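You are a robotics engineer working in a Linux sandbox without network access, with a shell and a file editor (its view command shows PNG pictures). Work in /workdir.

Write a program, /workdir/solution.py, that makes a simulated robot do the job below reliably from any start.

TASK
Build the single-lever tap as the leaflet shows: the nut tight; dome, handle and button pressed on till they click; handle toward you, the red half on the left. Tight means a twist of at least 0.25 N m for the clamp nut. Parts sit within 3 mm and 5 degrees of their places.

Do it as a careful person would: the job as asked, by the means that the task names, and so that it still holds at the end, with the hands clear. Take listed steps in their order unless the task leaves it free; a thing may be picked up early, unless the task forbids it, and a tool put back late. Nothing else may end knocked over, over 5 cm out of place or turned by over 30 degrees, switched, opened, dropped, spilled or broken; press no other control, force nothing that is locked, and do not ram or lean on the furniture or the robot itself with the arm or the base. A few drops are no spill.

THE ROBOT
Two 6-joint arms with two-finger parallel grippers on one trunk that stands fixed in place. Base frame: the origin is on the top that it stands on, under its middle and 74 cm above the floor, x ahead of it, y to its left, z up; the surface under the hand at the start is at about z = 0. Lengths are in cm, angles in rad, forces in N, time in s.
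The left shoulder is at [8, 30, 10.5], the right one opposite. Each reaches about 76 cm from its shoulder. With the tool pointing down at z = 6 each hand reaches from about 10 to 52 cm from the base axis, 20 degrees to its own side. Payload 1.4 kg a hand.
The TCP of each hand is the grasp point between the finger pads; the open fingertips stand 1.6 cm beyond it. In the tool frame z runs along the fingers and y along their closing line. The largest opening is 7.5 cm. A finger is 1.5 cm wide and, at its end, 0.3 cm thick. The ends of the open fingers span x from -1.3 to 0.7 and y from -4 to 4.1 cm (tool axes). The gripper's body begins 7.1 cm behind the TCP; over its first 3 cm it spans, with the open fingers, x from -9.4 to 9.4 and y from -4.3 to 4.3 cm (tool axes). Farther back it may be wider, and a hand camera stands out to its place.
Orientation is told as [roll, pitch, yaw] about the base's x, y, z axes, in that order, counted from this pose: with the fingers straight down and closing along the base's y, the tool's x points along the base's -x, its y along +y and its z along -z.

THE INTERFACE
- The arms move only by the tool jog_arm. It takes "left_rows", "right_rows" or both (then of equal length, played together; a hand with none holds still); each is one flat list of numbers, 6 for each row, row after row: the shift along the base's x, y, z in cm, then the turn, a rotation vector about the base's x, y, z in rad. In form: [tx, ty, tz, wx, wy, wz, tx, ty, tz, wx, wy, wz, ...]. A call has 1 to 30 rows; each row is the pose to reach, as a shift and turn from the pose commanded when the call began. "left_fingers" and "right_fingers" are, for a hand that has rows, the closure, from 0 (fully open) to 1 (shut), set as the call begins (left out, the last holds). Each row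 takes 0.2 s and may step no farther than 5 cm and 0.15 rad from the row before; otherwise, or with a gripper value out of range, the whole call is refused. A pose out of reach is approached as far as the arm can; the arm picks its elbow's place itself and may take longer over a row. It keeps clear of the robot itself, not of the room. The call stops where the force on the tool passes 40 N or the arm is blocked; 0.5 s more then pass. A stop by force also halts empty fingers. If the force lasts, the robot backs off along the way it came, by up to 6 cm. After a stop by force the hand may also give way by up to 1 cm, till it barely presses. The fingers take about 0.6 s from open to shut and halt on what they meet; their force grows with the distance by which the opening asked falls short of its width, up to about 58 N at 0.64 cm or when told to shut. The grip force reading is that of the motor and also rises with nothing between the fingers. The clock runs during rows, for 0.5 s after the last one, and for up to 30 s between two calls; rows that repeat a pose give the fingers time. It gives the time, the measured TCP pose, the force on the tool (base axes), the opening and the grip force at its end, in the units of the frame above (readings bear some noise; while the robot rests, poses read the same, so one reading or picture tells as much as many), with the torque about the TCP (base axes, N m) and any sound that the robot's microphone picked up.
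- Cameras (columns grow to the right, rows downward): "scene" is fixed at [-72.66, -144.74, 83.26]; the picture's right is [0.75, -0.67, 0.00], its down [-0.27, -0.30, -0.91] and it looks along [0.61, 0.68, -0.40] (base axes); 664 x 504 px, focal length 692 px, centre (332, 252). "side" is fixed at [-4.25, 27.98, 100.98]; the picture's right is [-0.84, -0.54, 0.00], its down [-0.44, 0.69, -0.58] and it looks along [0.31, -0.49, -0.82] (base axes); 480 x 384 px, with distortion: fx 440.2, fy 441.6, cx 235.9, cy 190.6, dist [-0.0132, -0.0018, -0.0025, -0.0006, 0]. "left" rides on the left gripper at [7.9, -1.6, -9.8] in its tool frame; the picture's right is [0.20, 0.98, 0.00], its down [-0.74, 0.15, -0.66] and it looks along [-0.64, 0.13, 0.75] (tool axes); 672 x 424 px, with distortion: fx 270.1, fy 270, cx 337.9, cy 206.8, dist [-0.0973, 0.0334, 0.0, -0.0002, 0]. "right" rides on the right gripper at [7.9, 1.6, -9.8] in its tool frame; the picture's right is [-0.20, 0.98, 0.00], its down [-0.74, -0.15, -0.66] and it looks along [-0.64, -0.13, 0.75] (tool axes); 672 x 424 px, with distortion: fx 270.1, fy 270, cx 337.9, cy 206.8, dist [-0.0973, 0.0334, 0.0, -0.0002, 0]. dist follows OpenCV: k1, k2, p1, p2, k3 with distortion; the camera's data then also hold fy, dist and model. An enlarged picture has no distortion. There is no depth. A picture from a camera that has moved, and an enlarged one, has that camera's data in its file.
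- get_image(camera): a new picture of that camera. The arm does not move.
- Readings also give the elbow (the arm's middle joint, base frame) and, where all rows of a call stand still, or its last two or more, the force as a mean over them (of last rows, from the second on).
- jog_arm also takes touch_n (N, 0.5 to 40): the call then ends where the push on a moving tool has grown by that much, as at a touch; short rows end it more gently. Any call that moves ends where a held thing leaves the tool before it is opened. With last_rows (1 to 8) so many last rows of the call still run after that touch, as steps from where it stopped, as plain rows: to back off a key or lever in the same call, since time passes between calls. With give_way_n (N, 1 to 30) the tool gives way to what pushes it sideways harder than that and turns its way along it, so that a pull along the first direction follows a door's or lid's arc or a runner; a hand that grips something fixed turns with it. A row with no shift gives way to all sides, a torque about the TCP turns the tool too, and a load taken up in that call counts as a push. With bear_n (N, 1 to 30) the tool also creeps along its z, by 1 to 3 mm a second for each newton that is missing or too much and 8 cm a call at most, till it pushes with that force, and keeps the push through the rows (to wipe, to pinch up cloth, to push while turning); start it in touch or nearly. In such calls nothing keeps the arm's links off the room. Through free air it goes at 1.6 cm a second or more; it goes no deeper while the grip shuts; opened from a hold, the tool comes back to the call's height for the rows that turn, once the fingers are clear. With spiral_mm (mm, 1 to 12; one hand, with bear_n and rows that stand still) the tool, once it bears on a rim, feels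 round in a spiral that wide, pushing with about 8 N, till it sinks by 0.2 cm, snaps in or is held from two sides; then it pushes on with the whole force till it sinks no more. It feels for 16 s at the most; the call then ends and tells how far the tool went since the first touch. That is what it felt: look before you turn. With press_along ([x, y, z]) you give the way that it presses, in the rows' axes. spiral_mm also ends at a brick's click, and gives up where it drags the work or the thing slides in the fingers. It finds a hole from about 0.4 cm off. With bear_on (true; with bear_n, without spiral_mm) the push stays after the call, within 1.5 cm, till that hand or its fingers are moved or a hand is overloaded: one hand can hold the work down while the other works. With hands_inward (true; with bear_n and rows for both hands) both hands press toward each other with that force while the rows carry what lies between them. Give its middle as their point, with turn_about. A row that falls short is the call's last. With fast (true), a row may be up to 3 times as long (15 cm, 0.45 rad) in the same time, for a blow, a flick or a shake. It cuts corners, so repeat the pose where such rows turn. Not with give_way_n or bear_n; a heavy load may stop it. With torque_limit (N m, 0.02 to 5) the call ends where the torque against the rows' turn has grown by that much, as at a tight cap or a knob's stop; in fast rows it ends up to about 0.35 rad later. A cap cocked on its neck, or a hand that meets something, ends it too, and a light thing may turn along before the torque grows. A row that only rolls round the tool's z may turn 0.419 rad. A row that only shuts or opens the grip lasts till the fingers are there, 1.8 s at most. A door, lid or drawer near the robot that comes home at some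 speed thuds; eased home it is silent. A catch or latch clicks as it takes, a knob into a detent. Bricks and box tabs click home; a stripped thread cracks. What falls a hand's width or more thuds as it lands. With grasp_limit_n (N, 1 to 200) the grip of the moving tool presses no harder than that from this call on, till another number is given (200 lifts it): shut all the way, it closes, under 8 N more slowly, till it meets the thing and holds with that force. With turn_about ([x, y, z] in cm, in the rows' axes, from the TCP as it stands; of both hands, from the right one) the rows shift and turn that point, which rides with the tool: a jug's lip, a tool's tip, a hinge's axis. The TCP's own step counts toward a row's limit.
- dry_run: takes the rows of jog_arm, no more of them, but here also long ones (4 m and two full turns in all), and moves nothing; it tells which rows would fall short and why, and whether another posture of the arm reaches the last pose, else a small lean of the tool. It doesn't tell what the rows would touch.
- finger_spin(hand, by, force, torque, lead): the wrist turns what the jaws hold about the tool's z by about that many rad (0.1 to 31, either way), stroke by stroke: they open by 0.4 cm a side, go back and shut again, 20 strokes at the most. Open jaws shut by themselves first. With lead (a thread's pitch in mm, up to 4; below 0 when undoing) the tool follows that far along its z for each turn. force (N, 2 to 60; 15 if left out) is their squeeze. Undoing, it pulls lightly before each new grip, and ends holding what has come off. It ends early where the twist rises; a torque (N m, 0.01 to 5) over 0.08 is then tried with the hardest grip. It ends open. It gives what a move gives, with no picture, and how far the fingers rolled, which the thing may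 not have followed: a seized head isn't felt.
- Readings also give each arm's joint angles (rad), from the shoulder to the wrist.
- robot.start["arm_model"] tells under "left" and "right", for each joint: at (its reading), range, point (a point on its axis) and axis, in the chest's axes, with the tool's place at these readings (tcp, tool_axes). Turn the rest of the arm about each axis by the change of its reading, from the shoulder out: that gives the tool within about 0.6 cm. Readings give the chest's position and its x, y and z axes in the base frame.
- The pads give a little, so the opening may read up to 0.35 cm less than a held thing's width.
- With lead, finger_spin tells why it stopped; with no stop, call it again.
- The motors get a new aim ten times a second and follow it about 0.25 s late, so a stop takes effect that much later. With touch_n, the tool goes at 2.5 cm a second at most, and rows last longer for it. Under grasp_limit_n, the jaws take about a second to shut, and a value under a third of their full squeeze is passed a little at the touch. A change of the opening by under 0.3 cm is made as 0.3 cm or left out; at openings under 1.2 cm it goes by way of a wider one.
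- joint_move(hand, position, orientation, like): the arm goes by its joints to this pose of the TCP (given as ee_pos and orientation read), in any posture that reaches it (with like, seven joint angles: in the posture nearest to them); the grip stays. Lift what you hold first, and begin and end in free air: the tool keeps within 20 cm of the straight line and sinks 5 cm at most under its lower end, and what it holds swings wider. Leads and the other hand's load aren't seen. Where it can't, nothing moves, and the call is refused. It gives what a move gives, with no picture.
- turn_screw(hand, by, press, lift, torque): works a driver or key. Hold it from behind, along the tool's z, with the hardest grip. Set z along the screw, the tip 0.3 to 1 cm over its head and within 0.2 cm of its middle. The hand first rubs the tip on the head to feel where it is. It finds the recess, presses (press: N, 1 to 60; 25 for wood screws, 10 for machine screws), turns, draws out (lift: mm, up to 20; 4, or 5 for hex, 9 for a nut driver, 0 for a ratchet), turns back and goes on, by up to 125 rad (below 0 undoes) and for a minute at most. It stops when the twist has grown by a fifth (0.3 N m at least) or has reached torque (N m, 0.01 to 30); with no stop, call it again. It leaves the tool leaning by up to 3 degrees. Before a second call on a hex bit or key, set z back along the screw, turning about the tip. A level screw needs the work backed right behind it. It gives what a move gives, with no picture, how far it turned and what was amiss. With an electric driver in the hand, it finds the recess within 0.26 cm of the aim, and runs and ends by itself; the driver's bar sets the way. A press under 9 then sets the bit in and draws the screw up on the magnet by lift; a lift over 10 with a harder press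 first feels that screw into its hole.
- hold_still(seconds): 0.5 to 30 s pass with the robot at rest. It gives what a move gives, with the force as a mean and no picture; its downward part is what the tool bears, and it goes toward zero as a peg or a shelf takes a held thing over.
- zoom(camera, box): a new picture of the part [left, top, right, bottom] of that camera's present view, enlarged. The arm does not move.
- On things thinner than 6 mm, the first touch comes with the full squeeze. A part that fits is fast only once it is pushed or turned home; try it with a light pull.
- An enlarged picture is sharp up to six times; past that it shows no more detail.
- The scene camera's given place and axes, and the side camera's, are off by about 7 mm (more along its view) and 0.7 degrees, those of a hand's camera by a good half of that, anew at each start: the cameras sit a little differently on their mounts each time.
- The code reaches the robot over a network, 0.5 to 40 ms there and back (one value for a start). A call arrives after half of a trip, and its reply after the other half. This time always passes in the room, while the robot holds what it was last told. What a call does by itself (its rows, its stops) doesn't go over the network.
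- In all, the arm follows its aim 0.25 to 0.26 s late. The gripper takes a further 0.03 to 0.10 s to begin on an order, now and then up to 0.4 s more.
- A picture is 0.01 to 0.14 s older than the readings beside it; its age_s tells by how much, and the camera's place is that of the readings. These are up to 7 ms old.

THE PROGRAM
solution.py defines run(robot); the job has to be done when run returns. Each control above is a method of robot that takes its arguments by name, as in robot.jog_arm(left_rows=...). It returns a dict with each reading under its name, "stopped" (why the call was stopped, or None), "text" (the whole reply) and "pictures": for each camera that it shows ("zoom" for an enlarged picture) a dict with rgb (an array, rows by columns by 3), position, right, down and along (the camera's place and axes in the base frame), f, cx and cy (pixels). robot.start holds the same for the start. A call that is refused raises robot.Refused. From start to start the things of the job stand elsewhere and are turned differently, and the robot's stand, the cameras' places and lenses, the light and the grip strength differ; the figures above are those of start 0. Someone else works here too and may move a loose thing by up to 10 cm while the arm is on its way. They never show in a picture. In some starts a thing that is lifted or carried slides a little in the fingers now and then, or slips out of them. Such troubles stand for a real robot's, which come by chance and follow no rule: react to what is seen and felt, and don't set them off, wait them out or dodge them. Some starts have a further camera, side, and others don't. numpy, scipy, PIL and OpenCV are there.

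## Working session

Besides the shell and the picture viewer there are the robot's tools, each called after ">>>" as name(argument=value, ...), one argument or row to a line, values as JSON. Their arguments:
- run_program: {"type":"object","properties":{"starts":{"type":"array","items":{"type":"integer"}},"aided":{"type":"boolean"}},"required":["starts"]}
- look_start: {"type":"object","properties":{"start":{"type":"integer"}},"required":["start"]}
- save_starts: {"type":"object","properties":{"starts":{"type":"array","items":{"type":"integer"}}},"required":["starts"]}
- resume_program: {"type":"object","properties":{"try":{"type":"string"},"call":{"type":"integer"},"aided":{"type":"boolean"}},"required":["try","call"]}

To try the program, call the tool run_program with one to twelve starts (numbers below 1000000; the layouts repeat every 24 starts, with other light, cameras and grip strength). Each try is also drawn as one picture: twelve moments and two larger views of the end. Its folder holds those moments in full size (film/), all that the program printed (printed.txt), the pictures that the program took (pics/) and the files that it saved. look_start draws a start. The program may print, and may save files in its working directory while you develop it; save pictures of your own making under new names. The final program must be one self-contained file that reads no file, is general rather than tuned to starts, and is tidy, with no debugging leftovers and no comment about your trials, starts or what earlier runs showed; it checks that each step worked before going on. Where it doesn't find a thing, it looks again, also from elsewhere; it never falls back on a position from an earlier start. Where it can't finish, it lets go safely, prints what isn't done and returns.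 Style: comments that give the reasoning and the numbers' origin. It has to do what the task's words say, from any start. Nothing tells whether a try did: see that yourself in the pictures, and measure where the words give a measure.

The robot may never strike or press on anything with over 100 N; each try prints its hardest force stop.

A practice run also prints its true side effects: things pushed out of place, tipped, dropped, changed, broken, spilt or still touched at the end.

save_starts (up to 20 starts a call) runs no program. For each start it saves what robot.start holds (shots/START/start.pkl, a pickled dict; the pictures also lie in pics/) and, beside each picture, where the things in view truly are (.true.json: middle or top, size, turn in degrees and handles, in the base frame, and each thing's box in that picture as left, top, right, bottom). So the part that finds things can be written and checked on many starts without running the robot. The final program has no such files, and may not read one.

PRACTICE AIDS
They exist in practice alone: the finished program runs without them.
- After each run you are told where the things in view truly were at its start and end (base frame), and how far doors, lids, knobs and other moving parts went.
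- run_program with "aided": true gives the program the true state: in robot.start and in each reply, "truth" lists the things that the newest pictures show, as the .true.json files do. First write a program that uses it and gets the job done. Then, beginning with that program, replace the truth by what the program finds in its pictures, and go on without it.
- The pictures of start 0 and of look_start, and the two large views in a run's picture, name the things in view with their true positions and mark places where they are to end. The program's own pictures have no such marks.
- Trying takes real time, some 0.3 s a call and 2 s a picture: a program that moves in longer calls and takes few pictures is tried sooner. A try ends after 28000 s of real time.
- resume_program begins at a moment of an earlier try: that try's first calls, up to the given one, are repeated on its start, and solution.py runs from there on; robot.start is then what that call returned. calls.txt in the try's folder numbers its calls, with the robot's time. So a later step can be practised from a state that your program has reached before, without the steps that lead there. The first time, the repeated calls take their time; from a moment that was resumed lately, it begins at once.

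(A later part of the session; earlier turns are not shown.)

```bash
cd /workdir; cat src/a_geom.py src/b_mesh.py src/c_parts.py
```

```text
import functools
import itertools
import math

import cv2
import numpy as np
from scipy.spatial import cKDTree
from scipy.spatial.transform import Rotation

UP = np.array([0.0, 0.0, 1.0])
# Tool axes with the fingers straight down, as the robot's description gives them.
TOOL_DOWN = np.diag([-1.0, 1.0, -1.0])


# ---------------------------------------------------------------- rigid poses
def rot(v):
    return Rotation.from_rotvec(v).as_matrix()


def rotvec(R):
    return Rotation.from_matrix(R).as_rotvec()


def pose(R=None, p=(0, 0, 0)):
    T = np.eye(4)
    if R is not None:
        T[:3, :3] = R
    T[:3, 3] = p
    return T


def flat_pose(x, y, z=0.0, yaw=0.0):
    return pose(rot([0, 0, yaw]), (x, y, z))


def inv(T):
    return pose(T[:3, :3].T, -T[:3, :3].T @ T[:3, 3])


def apply(T, P):
    return np.asarray(P, float) @ T[:3, :3].T + T[:3, 3]


def shifted(T, d):
    return pose(T[:3, :3], T[:3, 3] + d)


def unit(v):
    v = np.asarray(v, float)
    return v / (np.linalg.norm(v, axis=-1, keepdims=True) + 1e-12)


def norm(v):
    return float(np.linalg.norm(v))


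def wrap(a):
    return (a + math.pi) % (2 * math.pi) - math.pi


def yaw_of(T):
    return math.atan2(T[1, 0] - T[0, 1], T[0, 0] + T[1, 1])


def tool_pose(p, yaw=0.0, lean=0.0):
    """Fingers down, then leant by `lean` so that they point along the heading `yaw`."""
    return pose(rot([0, 0, yaw]) @ rot([0, -lean, 0]) @ TOOL_DOWN, p)


def blend(A, B, t):
    return nudged(A, t * gap(B, A))


def gap(A, B):
    """The shift and the turn that lead from pose B to pose A."""
    return np.r_[A[:3, 3] - B[:3, 3], rotvec(A[:3, :3] @ B[:3, :3].T)]


def nudged(T, d):
    return pose(rot(d[3:]) @ T[:3, :3], T[:3, 3] + d[:3])


def tilt_of(T):
    return math.acos(np.clip(T[2, 2], -1, 1))


# ----------------------------------------------------------------- kinematics
class Kinematics:
    """Closed-form kinematics of one arm, with lengths taken from robot.start["arm_model"].

    Joints: base turn, shoulder, elbow, wrist pitch, wrist swing, roll. The last two axes
    meet in a point that stays in the arm's upright plane, which gives the closed form.
    """
    JOINTS = [0, 1, 3, 4, 5, 6]

    def __init__(self, model, chest):
        at = np.array(model["at"])[self.JOINTS]
        pts = np.array(model["point"])[self.JOINTS] + chest
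        axes = unit(np.array(model["axis"])[self.JOINTS])
        self.limits = np.array(model["range"])[self.JOINTS]
        tool = pose(Rotation.from_matrix(np.array(model["tool_axes"]).T).as_matrix(), np.add(model["tcp"], chest))
        self.base = pts[0, :2]
        self.sign = float(np.sign(axes[0, 2]))
        self.shoulder = np.array([norm(pts[1, :2] - self.base), pts[1, 2]])
        self.upper, self.fore = norm(pts[2] - pts[1]), norm(pts[3] - pts[2])
        fore = pts[3] - pts[2]
        self.fore_bend = at[1] + at[2] - math.atan2(norm(fore[:2]), fore[2])
        wrist = pts[5] + axes[5] * ((pts[4] - pts[5]) @ axes[5])
        self.link = norm(wrist - pts[3])
        self.wrist_in_tool = apply(inv(tool), wrist)

    def chain(self, q):
        """For joint angles (..., 6): the tool's pose, and the places of shoulder, elbow, wrist
        pitch, wrist centre and the swing motor's far end."""
        q0, q1, q2, q3, q4, q5 = np.moveaxis(np.asarray(q, float), -1, 0)[..., None]
        heading, swing, roll = self.sign * q0, self.sign * (math.pi / 2 - q4), self.sign * q5
        out = np.concatenate([np.cos(heading), np.sin(heading), 0 * heading], -1)

        def ray(angle):
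            return np.sin(angle) * out + np.cos(angle) * UP
        shoulder = np.append(self.base, self.shoulder[1]) + self.shoulder[0] * out
        elbow = shoulder + self.upper * ray(q1)
        wrist = elbow + self.fore * ray(q1 + q2 - self.fore_bend)
        link, x0 = ray(q1 + q2 + q3), ray(q1 + q2 + q3 + math.pi / 2)
        centre = wrist + self.link * link
        z = np.cos(swing) * link + np.sin(swing) * np.cross(UP, out)
        x = np.cos(roll) * x0 + np.sin(roll) * np.cross(z, x0)
        T = np.zeros(z.shape[:-1] + (4, 4))
        T[..., :3, :3] = np.stack([x, np.cross(z, x), z], -1)
        T[..., :3, 3], T[..., 3, 3] = centre - T[..., :3, :3] @ self.wrist_in_tool, 1
        return T, np.stack([shoulder, elbow, wrist, centre, centre - 7 * x0], -2)

    def forward(self, q):
        return self.chain(q)[0]

    def jacobian(self, q):
        """Shift (cm) and turn of the tool for each radian of each joint."""
        T = self.forward(q + 1e-5 * np.eye(7, 6))
        return np.array([gap(A, T[6]) for A in T[:6]]).T / 1e-5

    def weight_torques(self, q):
        """What the arm's own weight (kg, rough figures for an arm of this size) asks of each joint."""
        T, points = self.chain(q + 1e-5 * np.eye(7, 6))
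        energy = 0.0981 * (points[:, :4, 2] @ [0.65, 1.15, 0.7, 0.65] + 0.7 * (T[:, 2] @ [-3, 0, -9, 1]))
        return (energy[6] - energy[:6]) / 1e-5

    def inverse(self, T):
        """Elbow-up joint angles for poses (..., 4, 4), and their least distance from a limit."""
        R, s = T[..., :3, :3], self.sign
        w = T[..., :3, 3] + R @ self.wrist_in_tool
        d = w[..., :2] - self.base
        heading = np.arctan2(d[..., 1], d[..., 0])
        out = np.stack([np.cos(heading), np.sin(heading), 0 * heading], -1)
        side = np.stack([-np.sin(heading), np.cos(heading), 0 * heading], -1)
        z = R[..., :, 2]
        swing = np.arcsin(np.clip((z * side).sum(-1), -1, 1))
        pitch = np.arctan2((z * out).sum(-1), z[..., 2]) % (2 * math.pi)
        r = np.hypot(d[..., 0], d[..., 1]) - self.link * np.sin(pitch) - self.shoulder[0]
        h = w[..., 2] - self.link * np.cos(pitch) - self.shoulder[1]
        c = (r * r + h * h - self.upper ** 2 - self.fore ** 2) / (2 * self.upper * self.fore)
        bend = np.arccos(np.clip(c, -1, 1))
        q1 = np.arctan2(r, h) - np.arctan2(self.fore * np.sin(bend), self.upper + self.fore * np.cos(bend))
        q2 = bend + self.fore_bend
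        x0 = np.cos(pitch)[..., None] * out - np.sin(pitch)[..., None] * UP
        roll = np.arctan2((R[..., :, 0] * np.cross(z, x0)).sum(-1), (R[..., :, 0] * x0).sum(-1))
        q = np.stack([s * heading, q1, q2, pitch - q1 - q2, math.pi / 2 - s * swing, s * roll], -1)
        margin = np.minimum(q - self.limits[:, 0], self.limits[:, 1] - q).min(-1)
        # A stretched elbow is a limit too: there the tool can't be moved outward.
        return q, np.minimum(margin, np.where(c < 1, bend - 0.3, 0.7 - c))
# --------------------------------------------------------------------- meshes
# A piece is (vertices, quads, material of each quad). A face of HIDDEN material lies inside
# another piece and gives no edge.
HIDDEN, CHROME, BRASS, WOOD, WHITE, BLUE, RED, YELLOW, BLACK, PAPER = range(10)


def loft(rings, materials):
    """Skin over closed outlines; they run upward along the outside, anticlockwise."""
    n = len(rings[0])
    materials = np.broadcast_to(materials, (len(rings) - 1,)) if np.ndim(materials) < 2 else materials
    quads, mats = [], []
    for k in range(len(rings) - 1):
        for i in range(n):
            j = (i + 1) % n
            quads.append((k * n + i, k * n + j, k * n + n + j, k * n + n + i))
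            mats.append(materials[k][i] if np.ndim(materials) == 2 else materials[k])
    return np.concatenate(rings), np.array(quads), np.array(mats)


def lathe(profile, materials, n=48):
    a = np.arange(n) * 2 * math.pi / n
    return loft([np.stack([max(r, 1e-3) * np.cos(a), max(r, 1e-3) * np.sin(a), 0 * a + z], 1)
                 for r, z in profile], materials)


def washer(inner, outer, height, bevel_in, bevel_out, material, n=48):
    return lathe([(inner, 0), (outer, 0), (outer, height - bevel_out), (outer - bevel_out, height),
                  (inner + bevel_in, height), (inner, height - bevel_in), (inner, 0)], material, n)


def block(lo, hi, material, bevel=0.0):
    def outline(z, inset):
        (x0, y0), (x1, y1) = np.add(lo[:2], inset), np.subtract(hi[:2], inset)
        b = max(min(bevel, (x1 - x0) / 2, (y1 - y0) / 2), 1e-4)
        if not bevel:
            return np.array([(x0, y0, z), (x1, y0, z), (x1, y1, z), (x0, y1, z)])
        return np.array([(x0 + b, y0, z), (x1 - b, y0, z), (x1, y0 + b, z), (x1, y1 - b, z),
                         (x1 - b, y1, z), (x0 + b, y1, z), (x0, y1 - b, z), (x0, y0 + b, z)])

    def middle(z):
        return outline(z, 0) * [1e-3, 1e-3, 1] + np.append(np.add(lo[:2], hi[:2]) / 2, 0)
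    rings = [outline(lo[2], 0), outline(hi[2], 0)]
    if bevel:
        rings = [outline(lo[2], bevel), outline(lo[2] + bevel, 0), outline(hi[2] - bevel, 0),
                 outline(hi[2], bevel)]
    return loft([middle(lo[2])] + rings + [middle(hi[2])], material)


def rounded_bar(x0, x1, half_width, half_height, material):
    """A flat bar along x with well rounded edges, also at its far end."""
    r, quarter = 0.75 * half_height, np.linspace(0, math.pi / 2, 4)

    def section(x, radius):
        return np.array([(x, sy * (half_width - r) + radius * math.cos(a), sz * (half_height - r) + radius * math.sin(a))
                         for k, (sy, sz) in enumerate(((1, 1), (-1, 1), (-1, -1), (1, -1)))
                         for a in quarter + k * math.pi / 2])
    rings = [section(x0, r)] + [section(x1 - r + r * math.sin(a), r * math.cos(a) + 1e-3) for a in quarter]
    return loft(rings + [rings[-1] * [1, 1e-3, 1e-3]], material)


def pipe(path, radius, material, n=24):
    """Round tube along a path of (x, z) points, closed at its far end."""
    path = np.array(path, float)
    along = unit(np.gradient(path, axis=0))
    steps = unit(np.diff(path, axis=0))
    along[1:-1] = unit(steps[1:] + steps[:-1])
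    a = np.arange(n) * 2 * math.pi / n
    rings = [np.array([x, 0, z]) + radius * (np.outer(np.cos(a), [tz, 0, -tx]) + np.outer(np.sin(a), [0, 1, 0]))
             for (x, z), (tx, tz) in zip(path, along)]
    rings.append(rings[-1].mean(0) + 1e-3 * (rings[-1] - rings[-1].mean(0)))
    return loft(rings, material)


def moved(piece, T):
    return apply(T, piece[0]), piece[1], piece[2]


class Shape:
    """A mesh that knows which of its edges show in a picture: outlines, creases, colour borders."""

    def __init__(self, *pieces):
        starts = np.cumsum([0] + [len(p[0]) for p in pieces])
        self.vertices = V = np.concatenate([p[0] for p in pieces])
        self.quads = Q = np.concatenate([p[1] + s for p, s in zip(pieces, starts)])
        self.material = np.concatenate([p[2] for p in pieces])
        self.main_faces = len(pieces[0][2])
        cross = np.cross(V[Q[:, 2]] - V[Q[:, 0]], V[Q[:, 3]] - V[Q[:, 1]])
        self.normals, self.centres = unit(cross), V[Q].mean(1)
        self.areas = np.linalg.norm(cross, axis=1) / 2
        # Vertices that coincide within one piece are one vertex, so closed profiles close.
        piece_of = np.repeat(np.arange(len(pieces)), np.diff(starts))
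        _, same = np.unique(np.c_[piece_of, np.round(V * 1e5)], axis=0, return_inverse=True)
        same, open_edges, edges = same.ravel(), {}, []
        for f, quad in enumerate(Q.tolist()):
            for a, b in zip(quad, quad[1:] + quad[:1]):
                other = open_edges.pop((same[b], same[a]), None)
                if other is None:
                    open_edges[same[a], same[b]] = f
                else:
                    edges.append((a, b, f, other))
        E = np.array(edges)
        E = E[(self.material[E[:, 2:]] != HIDDEN).all(1)]
        self.edges, self.edge_faces = E[:, :2], E[:, 2:]
        bend = (self.normals[E[:, 2]] * self.normals[E[:, 3]]).sum(1)
        self.painted = self.material[E[:, 2]] != self.material[E[:, 3]]
        self.creased = bend < math.cos(math.radians(35))
        self.middle = (V.min(0) + V.max(0)) / 2
        self.radius = float(np.linalg.norm(V - self.middle, axis=1).max())

    def facing(self, eye):
        return ((eye - self.centres) * self.normals).sum(1) > 0

    def surface_points(self, spacing):
        """Points strewn over the faces, about `spacing` apart, with their faces."""
        total = np.cumsum(self.areas * (self.material != HIDDEN))
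        count = max(int(total[-1] / spacing ** 2), 8)
        face = np.searchsorted(total, (np.arange(count) + 0.5) * total[-1] / count)
        # Steps by the plastic number fill a square evenly without any randomness.
        s, t = ((0.5 + np.outer([0.7548777, 0.5698403], np.arange(count))) % 1)[..., None]
        a, b, c, d = self.vertices[self.quads[face]].transpose(1, 0, 2)
        return (a * (1 - s) + b * s) * (1 - t) + (d * (1 - s) + c * s) * t, face
# ---------------------------------------------------------------- the things
# All sizes are measured from enlarged pictures of the parts. Each part has its origin in the
# middle of its underside, z up, and x toward the front of the finished tap.
BOARD_TOP, BODY_TOP, BODY_FLOOR = 1.8, 10.3, 8.0
SPOUT_PATH = [(2.3, 2.35), (3.0, 2.35), (4.0, 2.36), (15.05, 7.85), (15.46, 7.96), (15.89, 7.94),
              (16.28, 7.77), (16.59, 7.47), (16.78, 7.1), (17.18, 5.71)]
LEVER = pose(rot([0, -0.222, 0]), (0, 0, 1.14))
# The leaflet is an A3 sheet that leans back on a stand.
SHEET = pose(rot([0, -0.47, 0]), (0, 0, 0.1))


def shoulder(r, z, width, height, n):
    return [(r - width + width * math.cos(a), z - height + height * math.sin(a))
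            for a in np.linspace(0, math.pi / 2, n)]


def pieces_of(kind, n):
    """The pieces of one thing, with n sides to a circle."""
    if kind == "base ring":
        return [washer(2.15, 2.9, 1.1, 0.085, 0.055, CHROME, n)]
    if kind == "glide ring":
        return [washer(2.15, 2.765, 0.41, 0.08, 0.05, WHITE, n)]
    if kind == "spout":
        return [washer(2.17, 2.75, 4.76, 0.1, 0.05, CHROME, n), pipe(SPOUT_PATH, 1.05, CHROME, n // 2)]
    if kind == "cartridge":
        return [lathe([(0, 0), (1.74, 0), (1.74, 3.4), (1.2, 3.4), (1.2, 4.6), (0, 4.6)],
                      [BLUE, BLUE, BLUE, WHITE, WHITE], n),
                block((-0.45, -0.45, 4.4), (0.45, 0.45, 6.0), WHITE, 0.05),
                block((1.6, -0.25, 0.2), (2.01, 0.25, 3.27), YELLOW)]
    if kind == "nut":
        return [lathe([(2.1, 0), (2.4, 0), (2.4, 2.545), (2.345, 2.6), (1.295, 2.6), (1.295, 2.2),
                       (2.1, 2.2), (2.1, 0)], BRASS, n)]
    if kind == "dome":
        return [lathe([(2.45, 0), (2.75, 0)] + shoulder(2.75, 3.63, 0.78, 0.78, 5)
                      + [(1.35, 3.63), (1.35, 3.2), (2.45, 2.9), (2.45, 0)], CHROME, n)]
    if kind == "handle":
        return [lathe([(0, 0.1), (2.25, 0.1)] + shoulder(2.25, 1.98, 0.29, 0.29, 4)
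                      + [(0.4, 1.98), (0.4, 2.45), (0.29, 2.56), (0, 2.56)], CHROME, n),
                moved(rounded_bar(1.5, 8.62, 0.8, 0.3, CHROME), LEVER)]
    if kind == "button":
        # Seen from the front (+x), the left is -y.
        halves = np.where(np.arange(n) < n // 2, BLUE, RED)
        return [lathe([(0, 0), (1, 0), (1, 0.9), (0.9, 1), (0, 1)], np.tile(halves, (4, 1)), n)]
    if kind == "tap":
        profile = [(0, 1.3), (2.1, 1.3), (2.1, BOARD_TOP), (2.1, 3.9), (2.1, 4.1), (2.1, 7.31), (2.1, 7.51),
                   (2.1, BODY_TOP - 0.075), (2.025, BODY_TOP), (1.88, BODY_TOP), (1.79, BODY_TOP - 0.09),
                   (1.79, BODY_FLOOR), (0, BODY_FLOOR)]
        return [lathe(profile, [HIDDEN, WOOD, BRASS, BLACK, BRASS, BLACK] + [BRASS] * 5 + [HIDDEN], n),
                block((-5.5, -7, 0), (5.5, 7, BOARD_TOP), WOOD, 0.1)]
    if kind == "peg board":
        return [block((-4, -4.5, 0), (18, 4.5, 1.2), WOOD), lathe([(0, 1), (1.9, 1), (1.9, 5.8), (0, 5.8)], WOOD, n)]
    if kind == "ribbed board":
        return [block((-8.5, -3.5, 0), (8.5, 3.5, 0.8), WOOD)] + [
            block((x - 0.4, -3.3, 0.5), (x + 0.4, 3.3, 1.6), WOOD) for x in (-5.7, -3.3, 3.3, 5.7)]
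    if kind == "leaflet":
        frames = [((-0.1, y - 0.03, 1), (0.01, y + 0.03, 27)) for y in range(-20, 21, 10)]
        frames += [((-0.1, -20, z - 0.03), (0.01, 20, z + 0.03)) for z in np.linspace(1, 27, 4)]
        return [moved(block(lo, hi, PAPER), SHEET) for lo, hi in [((-0.3, -21, 0), (0, 21, 29.7)), *frames]]
    raise KeyError(kind)


_shapes = {}


def shape_of(kind, n=48):
    if (kind, n) not in _shapes:
        _shapes[kind, n] = Shape(*pieces_of(kind, n))
    return _shapes[kind, n]


# ------------------------------------------------------------ the robot's bulk
# A finger's sections from the tip back, in tool axes: z, x from and to, inner and outer face.
# They are fitted to the fingers' outlines in the hand cameras.
FINGER = [(1.6, -0.36, 0.58, 0.02, 0.27), (1.35, -0.62, 0.65, 0.0, 0.3), (0.0, -1.82, 0.65, 0.01, 0.54),
          (-1.2, -2.89, 0.67, 0.08, 0.75), (-2.6, -4.16, 0.7, 0.17, 1.31), (-4.0, -5.42, 0.71, 0.25, 1.89),
          (-5.4, -7.8, 0.6, 0.32, 2.56), (-6.5, -9.4, 0.6, 0.32, 2.6)]
TIP = FINGER[0][0]


def finger(opening, side, grow=0.0, count=len(FINGER)):
    rings = []
    for k, (z, x0, x1, inner, outer) in enumerate(FINGER[:count]):
        y0, y1 = sorted((side * (opening / 2 + inner - grow), side * (opening / 2 + outer + grow)))
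        z += grow * (k == 0)
        rings.insert(0, np.array([(x0 - grow, y0, z), (x1 + grow, y0, z), (x1 + grow, y1, z), (x0 - grow, y1, z)]))
    ends = [r.mean(0) + 1e-3 * (r - r.mean(0)) for r in (rings[0], rings[-1])]
    return loft([ends[0]] + rings + [ends[1]], [HIDDEN] + [BLACK] * count)


def rod(a, b, radius, n=8):
    z = unit(np.subtract(b, a))
    x = unit(np.cross(z, [0.3, 0.5, 0.8]))
    length = norm(np.subtract(b, a))
    return moved(lathe([(0, 0), (radius, 0), (radius, length), (0, length)], BLACK, n),
                 pose(np.stack([x, np.cross(z, x), z], 1), a))


def hand_pieces(opening, grow=0.0):
    return [finger(opening, 1, grow), finger(opening, -1, grow),
            block((-9.4 - grow, -6.2 - grow, -8.0), (1.6 + grow, 6.2 + grow, -6.5), BLACK),
            rod((-4.4, 0, -9), (-4.4, 0, -20), 3.0 + grow)]


# The camera mast between the arms: foot, then the pole that leans back.
MAST = [((0, 0, 0), (0, 0, 9), 4.8), ((0, 0, 9), (-16, 0, 55), 2.2), ((-16, 0, 55), (-14, 0, 80), 2.2)]
```

```bash
cd /workdir; cat src/d_vision.py src/e_space.py
```

```text
# --------------------------------------------------------------------- vision
class View:
    """A picture without distortion, and the pose of its camera."""

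    def __init__(self, picture, T=None):
        rgb, self.f = picture["rgb"], float(picture["f"])
        self.centre = np.array([picture["cx"], picture["cy"]], float) - 0.5
        if picture.get("dist") is not None:
            K = np.array([[self.f, 0, self.centre[0]], [0, picture.get("fy", self.f), self.centre[1]], [0, 0, 1]])
            square = K.copy()
            square[1, 1] = self.f
            rgb = cv2.undistort(rgb, K, np.array(picture["dist"], float), None, square)
        self.rgb = rgb
        self.size = np.array(rgb.shape[1::-1])
        self.smooth = cv2.GaussianBlur(rgb.astype(np.float32), (0, 0), 0.7)
        axes = np.array([picture["right"], picture["down"], picture["along"]], float).T
        self.T = pose(Rotation.from_matrix(axes).as_matrix(), picture["position"]) if T is None else T
        # An edge within this many pixels counts as found: 1.3, or 0.25 mm at the hand's distance.
        self.tolerance = max(1.3, self.f * 0.025 / 13)
        self.blockers = []  # (shape, pose in the camera's axes) of what stands in the way
        self._responses = None

    @property
    def eye(self):
        return self.T[:3, 3]

    def pixels(self, C):
        return self.centre + self.f * C[..., :2] / np.maximum(C[..., 2:], 0.3)

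    def project(self, P):
        return self.pixels(apply(inv(self.T), P))

    def rays(self, uv):
        x = (np.asarray(uv, float) - self.centre) / self.f
        return unit(np.concatenate([x, np.ones_like(x[..., :1])], -1)) @ self.T[:3, :3].T

    def on_level(self, uv, z):
        d = self.rays(uv)
        return self.eye + d * ((z - self.eye[2]) / np.minimum(d[..., 2:], -1e-3))

    def inside(self, uv, margin=2):
        return ((uv >= margin) & (uv <= self.size - 1 - margin)).all(-1)

    def sample(self, uv):
        uv = np.asarray(uv, np.float32)
        flat = cv2.remap(self.smooth, uv.reshape(len(uv), -1, 2), None, cv2.INTER_LINEAR,
                         borderMode=cv2.BORDER_REPLICATE)
        return flat.reshape(uv.shape[:-1] + (3,))

    def hidden(self, C, bodies):
        """Which points lie behind a face of one of the (shape, pose) bodies, all in the camera's axes."""
        out = np.zeros(len(C), bool)
        if not len(C):
            return out
        x = (C[:, :2] / C[:, 2:]).astype(np.float32)
        for shape, A in bodies:
            front = shape.facing(inv(A)[:3, 3])
            corners = apply(A, shape.vertices)[shape.quads[front]]
            normals = shape.normals[front] @ A[:3, :3].T
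            q = (corners[..., :2] / np.maximum(corners[..., 2:], 0.05)).astype(np.float32)
            lo, hi = q.min(1), q.max(1)
            near = (lo < x.max(0)).all(1) & (hi > x.min(0)).all(1) & (corners[..., 2].min(1) > 0.05)
            q, lo, hi, corners, normals = q[near], lo[near], hi[near], corners[near], normals[near]
            i, f = np.nonzero((x[:, None, 0] >= lo[:, 0]) & (x[:, None, 0] <= hi[:, 0])
                              & (x[:, None, 1] >= lo[:, 1]) & (x[:, None, 1] <= hi[:, 1]))
            side, to = (np.roll(q, -1, 1) - q)[f], x[i, None] - q[f]
            within = (side[..., 0] * to[..., 1] - side[..., 1] * to[..., 0] <= 1e-9).all(1)
            i, f = i[within], f[within]
            share = (normals[f] * corners[f].mean(1)).sum(1) / np.minimum((normals[f] * C[i]).sum(1), -1e-9)
            out[i[(1 - share) * C[i, 2] > 0.08]] = True
        return out

    def edge_points(self, shape, T, spacing, others=(), clip=True):
        """Points on the shape's edges that should show, about `spacing` pixels apart."""
        A = inv(self.T) @ T
        front = shape.facing(inv(A)[:3, 3])[shape.edge_faces]
        contour = front[:, 0] != front[:, 1]
        edge = np.nonzero(contour | (front[:, 0] & (shape.creased | shape.painted)))[0]
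        ends = apply(A, shape.vertices[shape.edges[edge]])
        ahead = ends[..., 2].min(1) > 1.0
        edge, ends = edge[ahead], ends[ahead]
        uv = self.pixels(ends)
        length = np.minimum(np.linalg.norm(uv[:, 1] - uv[:, 0], axis=1), 3000)
        total = np.concatenate([[0], np.cumsum(length)])
        at = np.arange(spacing / 2, total[-1], spacing)
        k = np.searchsorted(total, at) - 1
        t = ((at - total[k]) / length[k])[:, None]
        C = ends[k, 0] * (1 - t) + ends[k, 1] * t
        keep = ~self.hidden(C, [(shape, A)] + [(other, inv(self.T) @ B) for other, B in others])
        whole = max(keep.sum(), 1)
        if clip:
            keep &= self.inside(self.pixels(C), 3)
            keep[keep] = ~self.hidden(C[keep], self.blockers)
        k, C = k[keep], C[keep]
        e = edge[k]
        d = unit(uv[k, 1] - uv[k, 0])
        # Normals point away from the face that shows, which is outward at an outline.
        normal = np.stack([-d[:, 1], d[:, 0]], 1) * np.where(front[e, 0], 1, -1)[:, None]
        return dict(P=apply(inv(A), C), uv=self.pixels(C), normal=normal,
                    strong=contour[e] | shape.painted[e], share=len(C) / whole)

    def edge_strength(self, uv, normal, reach):
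        """Colour step across each edge point, at offsets of -reach to reach pixels."""
        offsets = np.arange(-2 * reach - 2, 2 * reach + 3) / 2
        along = np.stack([-normal[:, 1], normal[:, 0]], 1)
        line = uv[:, None] + offsets[None, :, None] * normal[:, None]
        colour = sum(self.sample(line + k * along[:, None]) for k in (-1.5, 0, 1.5)) / 3
        step = np.linalg.norm(colour[:, 3:] - colour[:, :-3], axis=2) / 1.5
        return (offsets[3:] + offsets[:-3]) / 2, step


def nearest_edges(view, uv, normal, reach):
    """For each point the offset of the likeliest edge within reach, and how clear it is (0..1)."""
    offsets, step = view.edge_strength(uv, normal, reach)
    peak = (step[:, 1:-1] >= step[:, :-2]) & (step[:, 1:-1] > step[:, 2:])
    # Steps under about 2 grey levels a pixel are grain; over about 12 they are all alike.
    clear = np.clip((step[:, 1:-1] - 1.5) / (step[:, 1:-1] + 6.0), 0, 1) * peak
    k = (clear * np.exp(-0.5 * (offsets[1:-1] / (0.7 * reach)) ** 2)).argmax(1)
    i = np.arange(len(uv))
    a, b, c = step[i, k], step[i, k + 1], step[i, k + 2]
    return offsets[k + 1] + 0.25 * (a - c) / np.minimum(a - 2 * b + c, -1e-6) * peak[i, k], clear[i, k]


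def pixel_jacobian(view, W, normal, pivot):
    """How far world points move along their normals in the picture, for a shift and a turn."""
    C = apply(inv(view.T), W)
    g = np.c_[normal, -(normal * C[:, :2]).sum(1) / C[:, 2]] * (view.f / C[:, 2:]) @ view.T[:3, :3].T
    return np.c_[g, np.cross(W - pivot, g)]


class Fit:
    """A fitted pose, the share of its edges that the picture bears out, and its covariance.

    The surprise is the squared distance from the prior pose, in standard deviations; the share
    tells how much of the shape is in the picture and not hidden.
    """

    def __init__(self, T, score=0.0, count=0, covariance=None):
        self.T, self.score, self.count, self.covariance = T, score, count, covariance
        self.prior, self.surprise, self.share = T, 0.0, 0.0


def spread(shift, tilt, turn=None, axis=UP):
    """Covariance of a pose: shift in cm, tilt of `axis` and turn about it in rad."""
    C, along = np.zeros((6, 6)), np.outer(axis, axis)
    C[:3, :3] = np.diag(np.broadcast_to(shift, 3) ** 2.0)
    C[3:, 3:] = (np.eye(3) - along) * tilt ** 2 + along * (turn or tilt) ** 2
    return C


def refine(views, shape, T, covariance, reaches=(8, 5, 3, 2), others=(), prior=None):
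    """Pulls a shape's edges onto those of the pictures, as far as `covariance` about `prior` allows."""
    prior = T if prior is None else prior
    stiffness = np.linalg.inv(covariance)
    fit = Fit(T)
    for reach in reaches:
        matches = []
        for view in views:
            size = view.f * shape.radius / max(norm(apply(T, shape.middle) - view.eye), shape.radius)
            e = view.edge_points(shape, T, float(np.clip(size / 30, 2, 5)), others)
            if len(e["P"]) >= 8:
                offset, clear = nearest_edges(view, e["uv"], e["normal"], reach)
                matches.append((view, e, e["uv"] + offset[:, None] * e["normal"], clear))
        if not matches:
            return Fit(T)
        for _ in range(4):
            H, g = stiffness.copy(), -stiffness @ gap(T, prior)
            good = total = 0
            for view, e, found, clear in matches:
                W = apply(T, e["P"])
                miss = ((found - view.project(W)) * e["normal"]).sum(1)
                weight = np.where(e["strong"], 1.0, 0.4)
                good += (weight * np.minimum(clear / 0.4, 1) * (np.abs(miss) < view.tolerance)).sum()
                total += weight.sum()
                # Neighbouring points err together, so each counts as good to 2 pixels only.
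                w = weight * clear / (1 + (miss / (0.3 * reach)) ** 2) / 2.0 ** 2
                J = pixel_jacobian(view, W, e["normal"], T[:3, 3])
                H += J.T @ (J * w[:, None])
                g += J.T @ (w * miss)
            T = nudged(T, np.linalg.solve(H, g))
        fit = Fit(T, good / total, sum(len(m[3]) for m in matches), np.linalg.inv(H))
    fit.prior, fit.surprise = prior, float(gap(T, prior) @ stiffness @ gap(T, prior))
    fit.share = matches[0][1]["share"]
    return fit


def edge_responses(view):
    """For 8 directions, how clearly an edge runs across that direction near each pixel."""
    if view._responses is None:
        gx, gy = (cv2.Sobel(view.smooth, cv2.CV_32F, *d, scale=1 / 8) for d in ((1, 0), (0, 1)))
        xx, xy, yy = (cv2.GaussianBlur((a * b).sum(2), (0, 0), 0.8) for a, b in ((gx, gx), (gx, gy), (gy, gy)))
        size = np.sqrt(xx + yy)
        ridge = size / (cv2.dilate(size, np.ones((3, 3))) + 1e-3)
        clear = np.clip((size - 1.5) / (size + 6.0), 0, 1) * ridge ** 2
        view._responses = []
        for a in np.arange(8) * math.pi / 8:
            agree = ((xx - yy) * math.cos(2 * a) + 2 * xy * math.sin(2 * a)) / (xx + yy + 1e-3)
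            response = cv2.dilate(clear * np.maximum(agree, 0) ** 2, np.ones((3, 3)))
            view._responses.append(cv2.GaussianBlur(response, (0, 0), 0.8))
    return view._responses


def slide(view, shape, T, reach, others=(), points=120):
    """Slides the shape's outline over the picture, `reach` pixels each way; gives the score map."""
    size = view.f * shape.radius / max(norm(apply(T, shape.middle) - view.eye), shape.radius)
    e = view.edge_points(shape, T, max(size * 14 / points, 1.5), others, clip=False)
    responses, n = edge_responses(view), 2 * reach + 1
    score = np.zeros((n, n), np.float32)
    bins = np.round(np.arctan2(e["normal"][:, 1], e["normal"][:, 0]) / (math.pi / 8)).astype(int) % 8
    weights = np.where(e["strong"], 1.0, 0.4)
    for (u, v), k, w in zip((np.round(e["uv"]).astype(int) - reach).tolist(), bins.tolist(), weights.tolist()):
        patch = responses[k][max(v, 0):max(v + n, 0), max(u, 0):max(u + n, 0)]
        top, left = max(-v, 0), max(-u, 0)
        score[top:top + patch.shape[0], left:left + patch.shape[1]] += w * patch
    return score / max(weights.sum(), 1)


def best_slide(view, shape, T, reach, others=(), level=False):
    """The pose, slid across the line of sight (or over its level), that matches best."""
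    score = slide(view, shape, T, reach, others)
    v, u = np.unravel_index(score.argmax(), score.shape)
    middle = apply(T, shape.middle)
    uv = view.project(middle) + (u - reach, v - reach)
    to = view.on_level(uv, middle[2]) if level else view.eye + view.rays(uv) * norm(middle - view.eye)
    return Fit(shifted(T, to - middle), float(score[v, u]))


def search(view, shape, poses, covariance, others=(), keep=2):
    """The best fit near any of the guessed poses; each is tried as it is and slid to its best match."""
    distance = norm(apply(poses[0], shape.middle) - view.eye)
    doubt = math.sqrt(covariance[:3, :3].diagonal().max()) * view.f / distance
    slid = [(best_slide(view, shape, T, int(np.clip(2.5 * doubt, 6, 110)), others), T) for T in poses]
    slid.sort(key=lambda pair: -pair[0].score)
    starts = [(fit.T, prior) for fit, prior in slid[:keep]] + [(slid[0][1],) * 2] * (doubt < 40)
    fits = [refine([view], shape, T, covariance, (10, 7, 5, 3, 2), others, prior) for T, prior in starts]
    # Of two fits that are nearly as good, the one nearer to the guess wins.
    return max(fits, key=lambda fit: fit.score - 0.003 * fit.surprise)
# ----------------------------------------------------------------- free space
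# A solid is (pose, half sizes, whether it is round about its z, radius of a skin round it).
def cuboid(lo, hi, T=np.eye(4)):
    return T @ pose(p=np.add(lo, hi) / 2), np.subtract(hi, lo) / 2, False, 0.0


def drum(r, z0, z1):
    return pose(p=(0, 0, (z0 + z1) / 2)), np.array([r, 1e3, (z1 - z0) / 2]), True, 0.0


def capsule(a, b, r):
    z = unit(np.subtract(b, a))
    x = unit(np.cross(z, [0.3, 0.5, 0.8]))
    T = pose(np.stack([x, np.cross(z, x), z], 1), np.add(a, b) / 2)
    return T, np.array([0, 0, norm(np.subtract(b, a)) / 2]), False, r


TUBE = [(x, 0, z) for x, z in (SPOUT_PATH[k] for k in (1, 2, 3, 6, 9))]
# The tube's straight part rises by 0.46 rad.
TUBE_AXES = rot([0, -0.46, 0])
SOLIDS = {
    "base ring": [drum(2.9, 0, 1.1)],
    "glide ring": [drum(2.76, 0, 0.4)],
    "spout": [drum(2.75, 0, 4.76)] + [capsule(a, b, 1.05) for a, b in zip(TUBE, TUBE[1:])],
    "cartridge": [drum(1.75, 0, 3.4), drum(1.2, 0, 4.6), drum(0.64, 0, 6.0),
                  cuboid((1.6, -0.25, 0.2), (2.01, 0.25, 3.27))],
    "nut": [drum(2.4, 0, 2.6)],
    "dome": [drum(2.75, 0, 3.63)],
    "handle": [drum(2.25, 0, 1.98), drum(0.4, 0, 2.56), cuboid((1.5, -0.8, -0.3), (8.62, 0.8, 0.3), LEVER)],
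    "button": [drum(1, 0, 1)],
    "tap": [cuboid((-5.5, -7, 0), (5.5, 7, BOARD_TOP)), cuboid((-1.3, -9.4, 0), (1.3, 9.4, 0.6)),
            drum(2.1, 0, BODY_TOP)],
    "peg board": [cuboid((-4, -4.5, 0), (18, 4.5, 1.2)), drum(1.9, 0, 5.8)],
    "ribbed board": [cuboid((-8.5, -3.5, 0), (8.5, 3.5, 0.8))]
    + [cuboid((x - 0.4, -3.3, 0), (x + 0.4, 3.3, 1.6)) for x in (-5.7, -3.3, 3.3, 5.7)],
    # The sheet with 1 cm to spare, and the stand behind it.
    "leaflet": [cuboid((-3, -22, 0), (1, 22, 30.7), SHEET), cuboid((-20, -22, 0), (-6, 22, 13))],
}


def solids_at(kind, T):
    return [(T @ A, *rest) for A, *rest in SOLIDS[kind]]


class Space:
    """Distances from balls (x, y, z, radius) to a set of solids."""

    def __init__(self, solids):
        poses, half, self.round, skin = (np.array(column) for column in zip(*solids))
        self.axes, self.places = poses[:, :3, :3].astype(np.float32), poses[:, :3, 3].astype(np.float32)
        self.half, self.skin = half.astype(np.float32), skin.astype(np.float32)

    def distance(self, P):
        flat, best = P.reshape(-1, 3).astype(np.float32), np.inf
        for axes, place, half, is_round, skin in zip(self.axes, self.places, self.half, self.round, self.skin):
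            x, y, z = np.abs(axes.T @ (flat - place).T)
            x, y, z = (np.sqrt(x * x + y * y) if is_round else x) - half[0], y - half[1], z - half[2]
            outside = np.sqrt(np.maximum(x, 0) ** 2 + np.maximum(y, 0) ** 2 + np.maximum(z, 0) ** 2)
            best = np.minimum(best, outside + np.minimum(np.maximum(np.maximum(x, y), z), 0) - skin)
        return best.reshape(P.shape[:-1])

    def clearance(self, balls):
        return (self.distance(balls[..., :3]) - balls[..., 3]).min(-1)


def finger_balls(opening):
    """Balls that fill the fingers; they grow toward the palm, where the hand's place is less sure."""
    table, balls = np.array(FINGER[::-1]), []
    for z in (1.45, 0.9, 0.2, -0.7, -1.8, -3.2, -4.7, -6.2):
        x0, x1, inner, outer = (np.interp(z, table[:, 0], table[:, k]) for k in (1, 2, 3, 4))
        r, spare = (outer - inner) / 2, 0.08 * (1.45 - z)
        for x in np.linspace(x0 + r, x1 - r, int((x1 - x0) / (0.45 + 1.5 * r)) + 2):
            balls += [(x, side * (opening / 2 + inner + r + spare), z, r + spare) for side in (1, -1)]
    return np.array(balls)


# Palm, gripper motor, camera bracket and camera, from the robot's description and its pictures.
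PALM_BALLS = np.array([(x, y, -8.7, 1.9) for x in (-7.8, -5.2, -2.7, -0.2) for y in (-4.2, -1.4, 1.4, 4.2)]
                      + [(-4.4, 0, -12.5, 3.6), (4.3, 0, -11.8, 1.6), (8.6, -1.3, -10.6, 2.3), (8.6, 1.3, -10.6, 2.3)])


def hand_balls(opening):
    return np.concatenate([finger_balls(opening), PALM_BALLS])


def part_balls(kind, T):
    points = apply(T, shape_of(kind, 12).vertices)
    if kind in ("spout", "handle"):
        points = np.concatenate([points[::3], apply(T, shape_of(kind, 12).surface_points(1.6)[0])])
    _, first = np.unique(np.round(points / 1.2), axis=0, return_index=True)
    return np.c_[points[first], np.full(len(first), 0.1)]


def carried(T, balls):
    """Balls given in tool axes, for tool poses (..., 4, 4)."""
    P = balls[:, :3] @ np.swapaxes(T[..., :3, :3], -1, -2) + T[..., None, :3, 3]
    return np.concatenate([P, np.broadcast_to(balls[:, 3:], P.shape[:-1] + (1,))], -1)


def link_balls(points):
    """Balls along an arm's links, from the points of Kinematics.chain."""
    rows = [(0, 1, 0.35, 4.5), (0, 1, 0.7, 4.5), (1, 2, 0, 5.2), (1, 2, 0.25, 4.8), (1, 2, 0.5, 4.3),
            (1, 2, 0.75, 4.3), (2, 3, 0, 4.8), (3, 4, 0, 4.2), (3, 4, 0.7, 3.8)]
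    a, b, t, r = (np.array(column) for column in zip(*rows))
    P = points[..., a, :] * (1 - t[:, None]) + points[..., b, :] * t[:, None]
    return np.concatenate([P, np.broadcast_to(r[:, None], P.shape[:-1] + (1,))], -1)


def arm_rods(kin, q):
    """Rods (from, to, radius) round an arm's links, its wrist motors and its hand camera."""
    T, (shoulder, elbow, wrist, centre, motor) = kin.chain(q)
    return [(np.append(kin.base, 0), shoulder, 4.5), (shoulder, elbow, 4.0), (elbow, wrist, 4.5),
            (wrist, centre, 3.5), (centre, motor, 3.3), (apply(T, (-2, 0, -13)), apply(T, (8.8, 0, -10.6)), 1.0),
            (apply(T, (8.8, -1.7, -10.8)), apply(T, (8.8, 1.7, -10.8)), 1.8)]


def own_clearance(kin, points, balls):
    """How far balls (..., n, 4) stay from the arm's own foot and upper arm."""
    foot = np.broadcast_to(np.append(kin.base, 0), points[..., 0, :].shape)
    best = np.inf
    for a, b, r in ((foot, points[..., 0, :], 5.0), (points[..., 0, :], points[..., 1, :], 3.5)):
        d, to = (b - a)[..., None, :], balls[..., :3] - a[..., None, :]
        t = np.clip((to * d).sum(-1, keepdims=True) / (d * d).sum(-1, keepdims=True), 0, 1)
        best = np.minimum(best, (np.linalg.norm(to - t * d, axis=-1) - r - balls[..., 3]).min(-1))
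    return best
```

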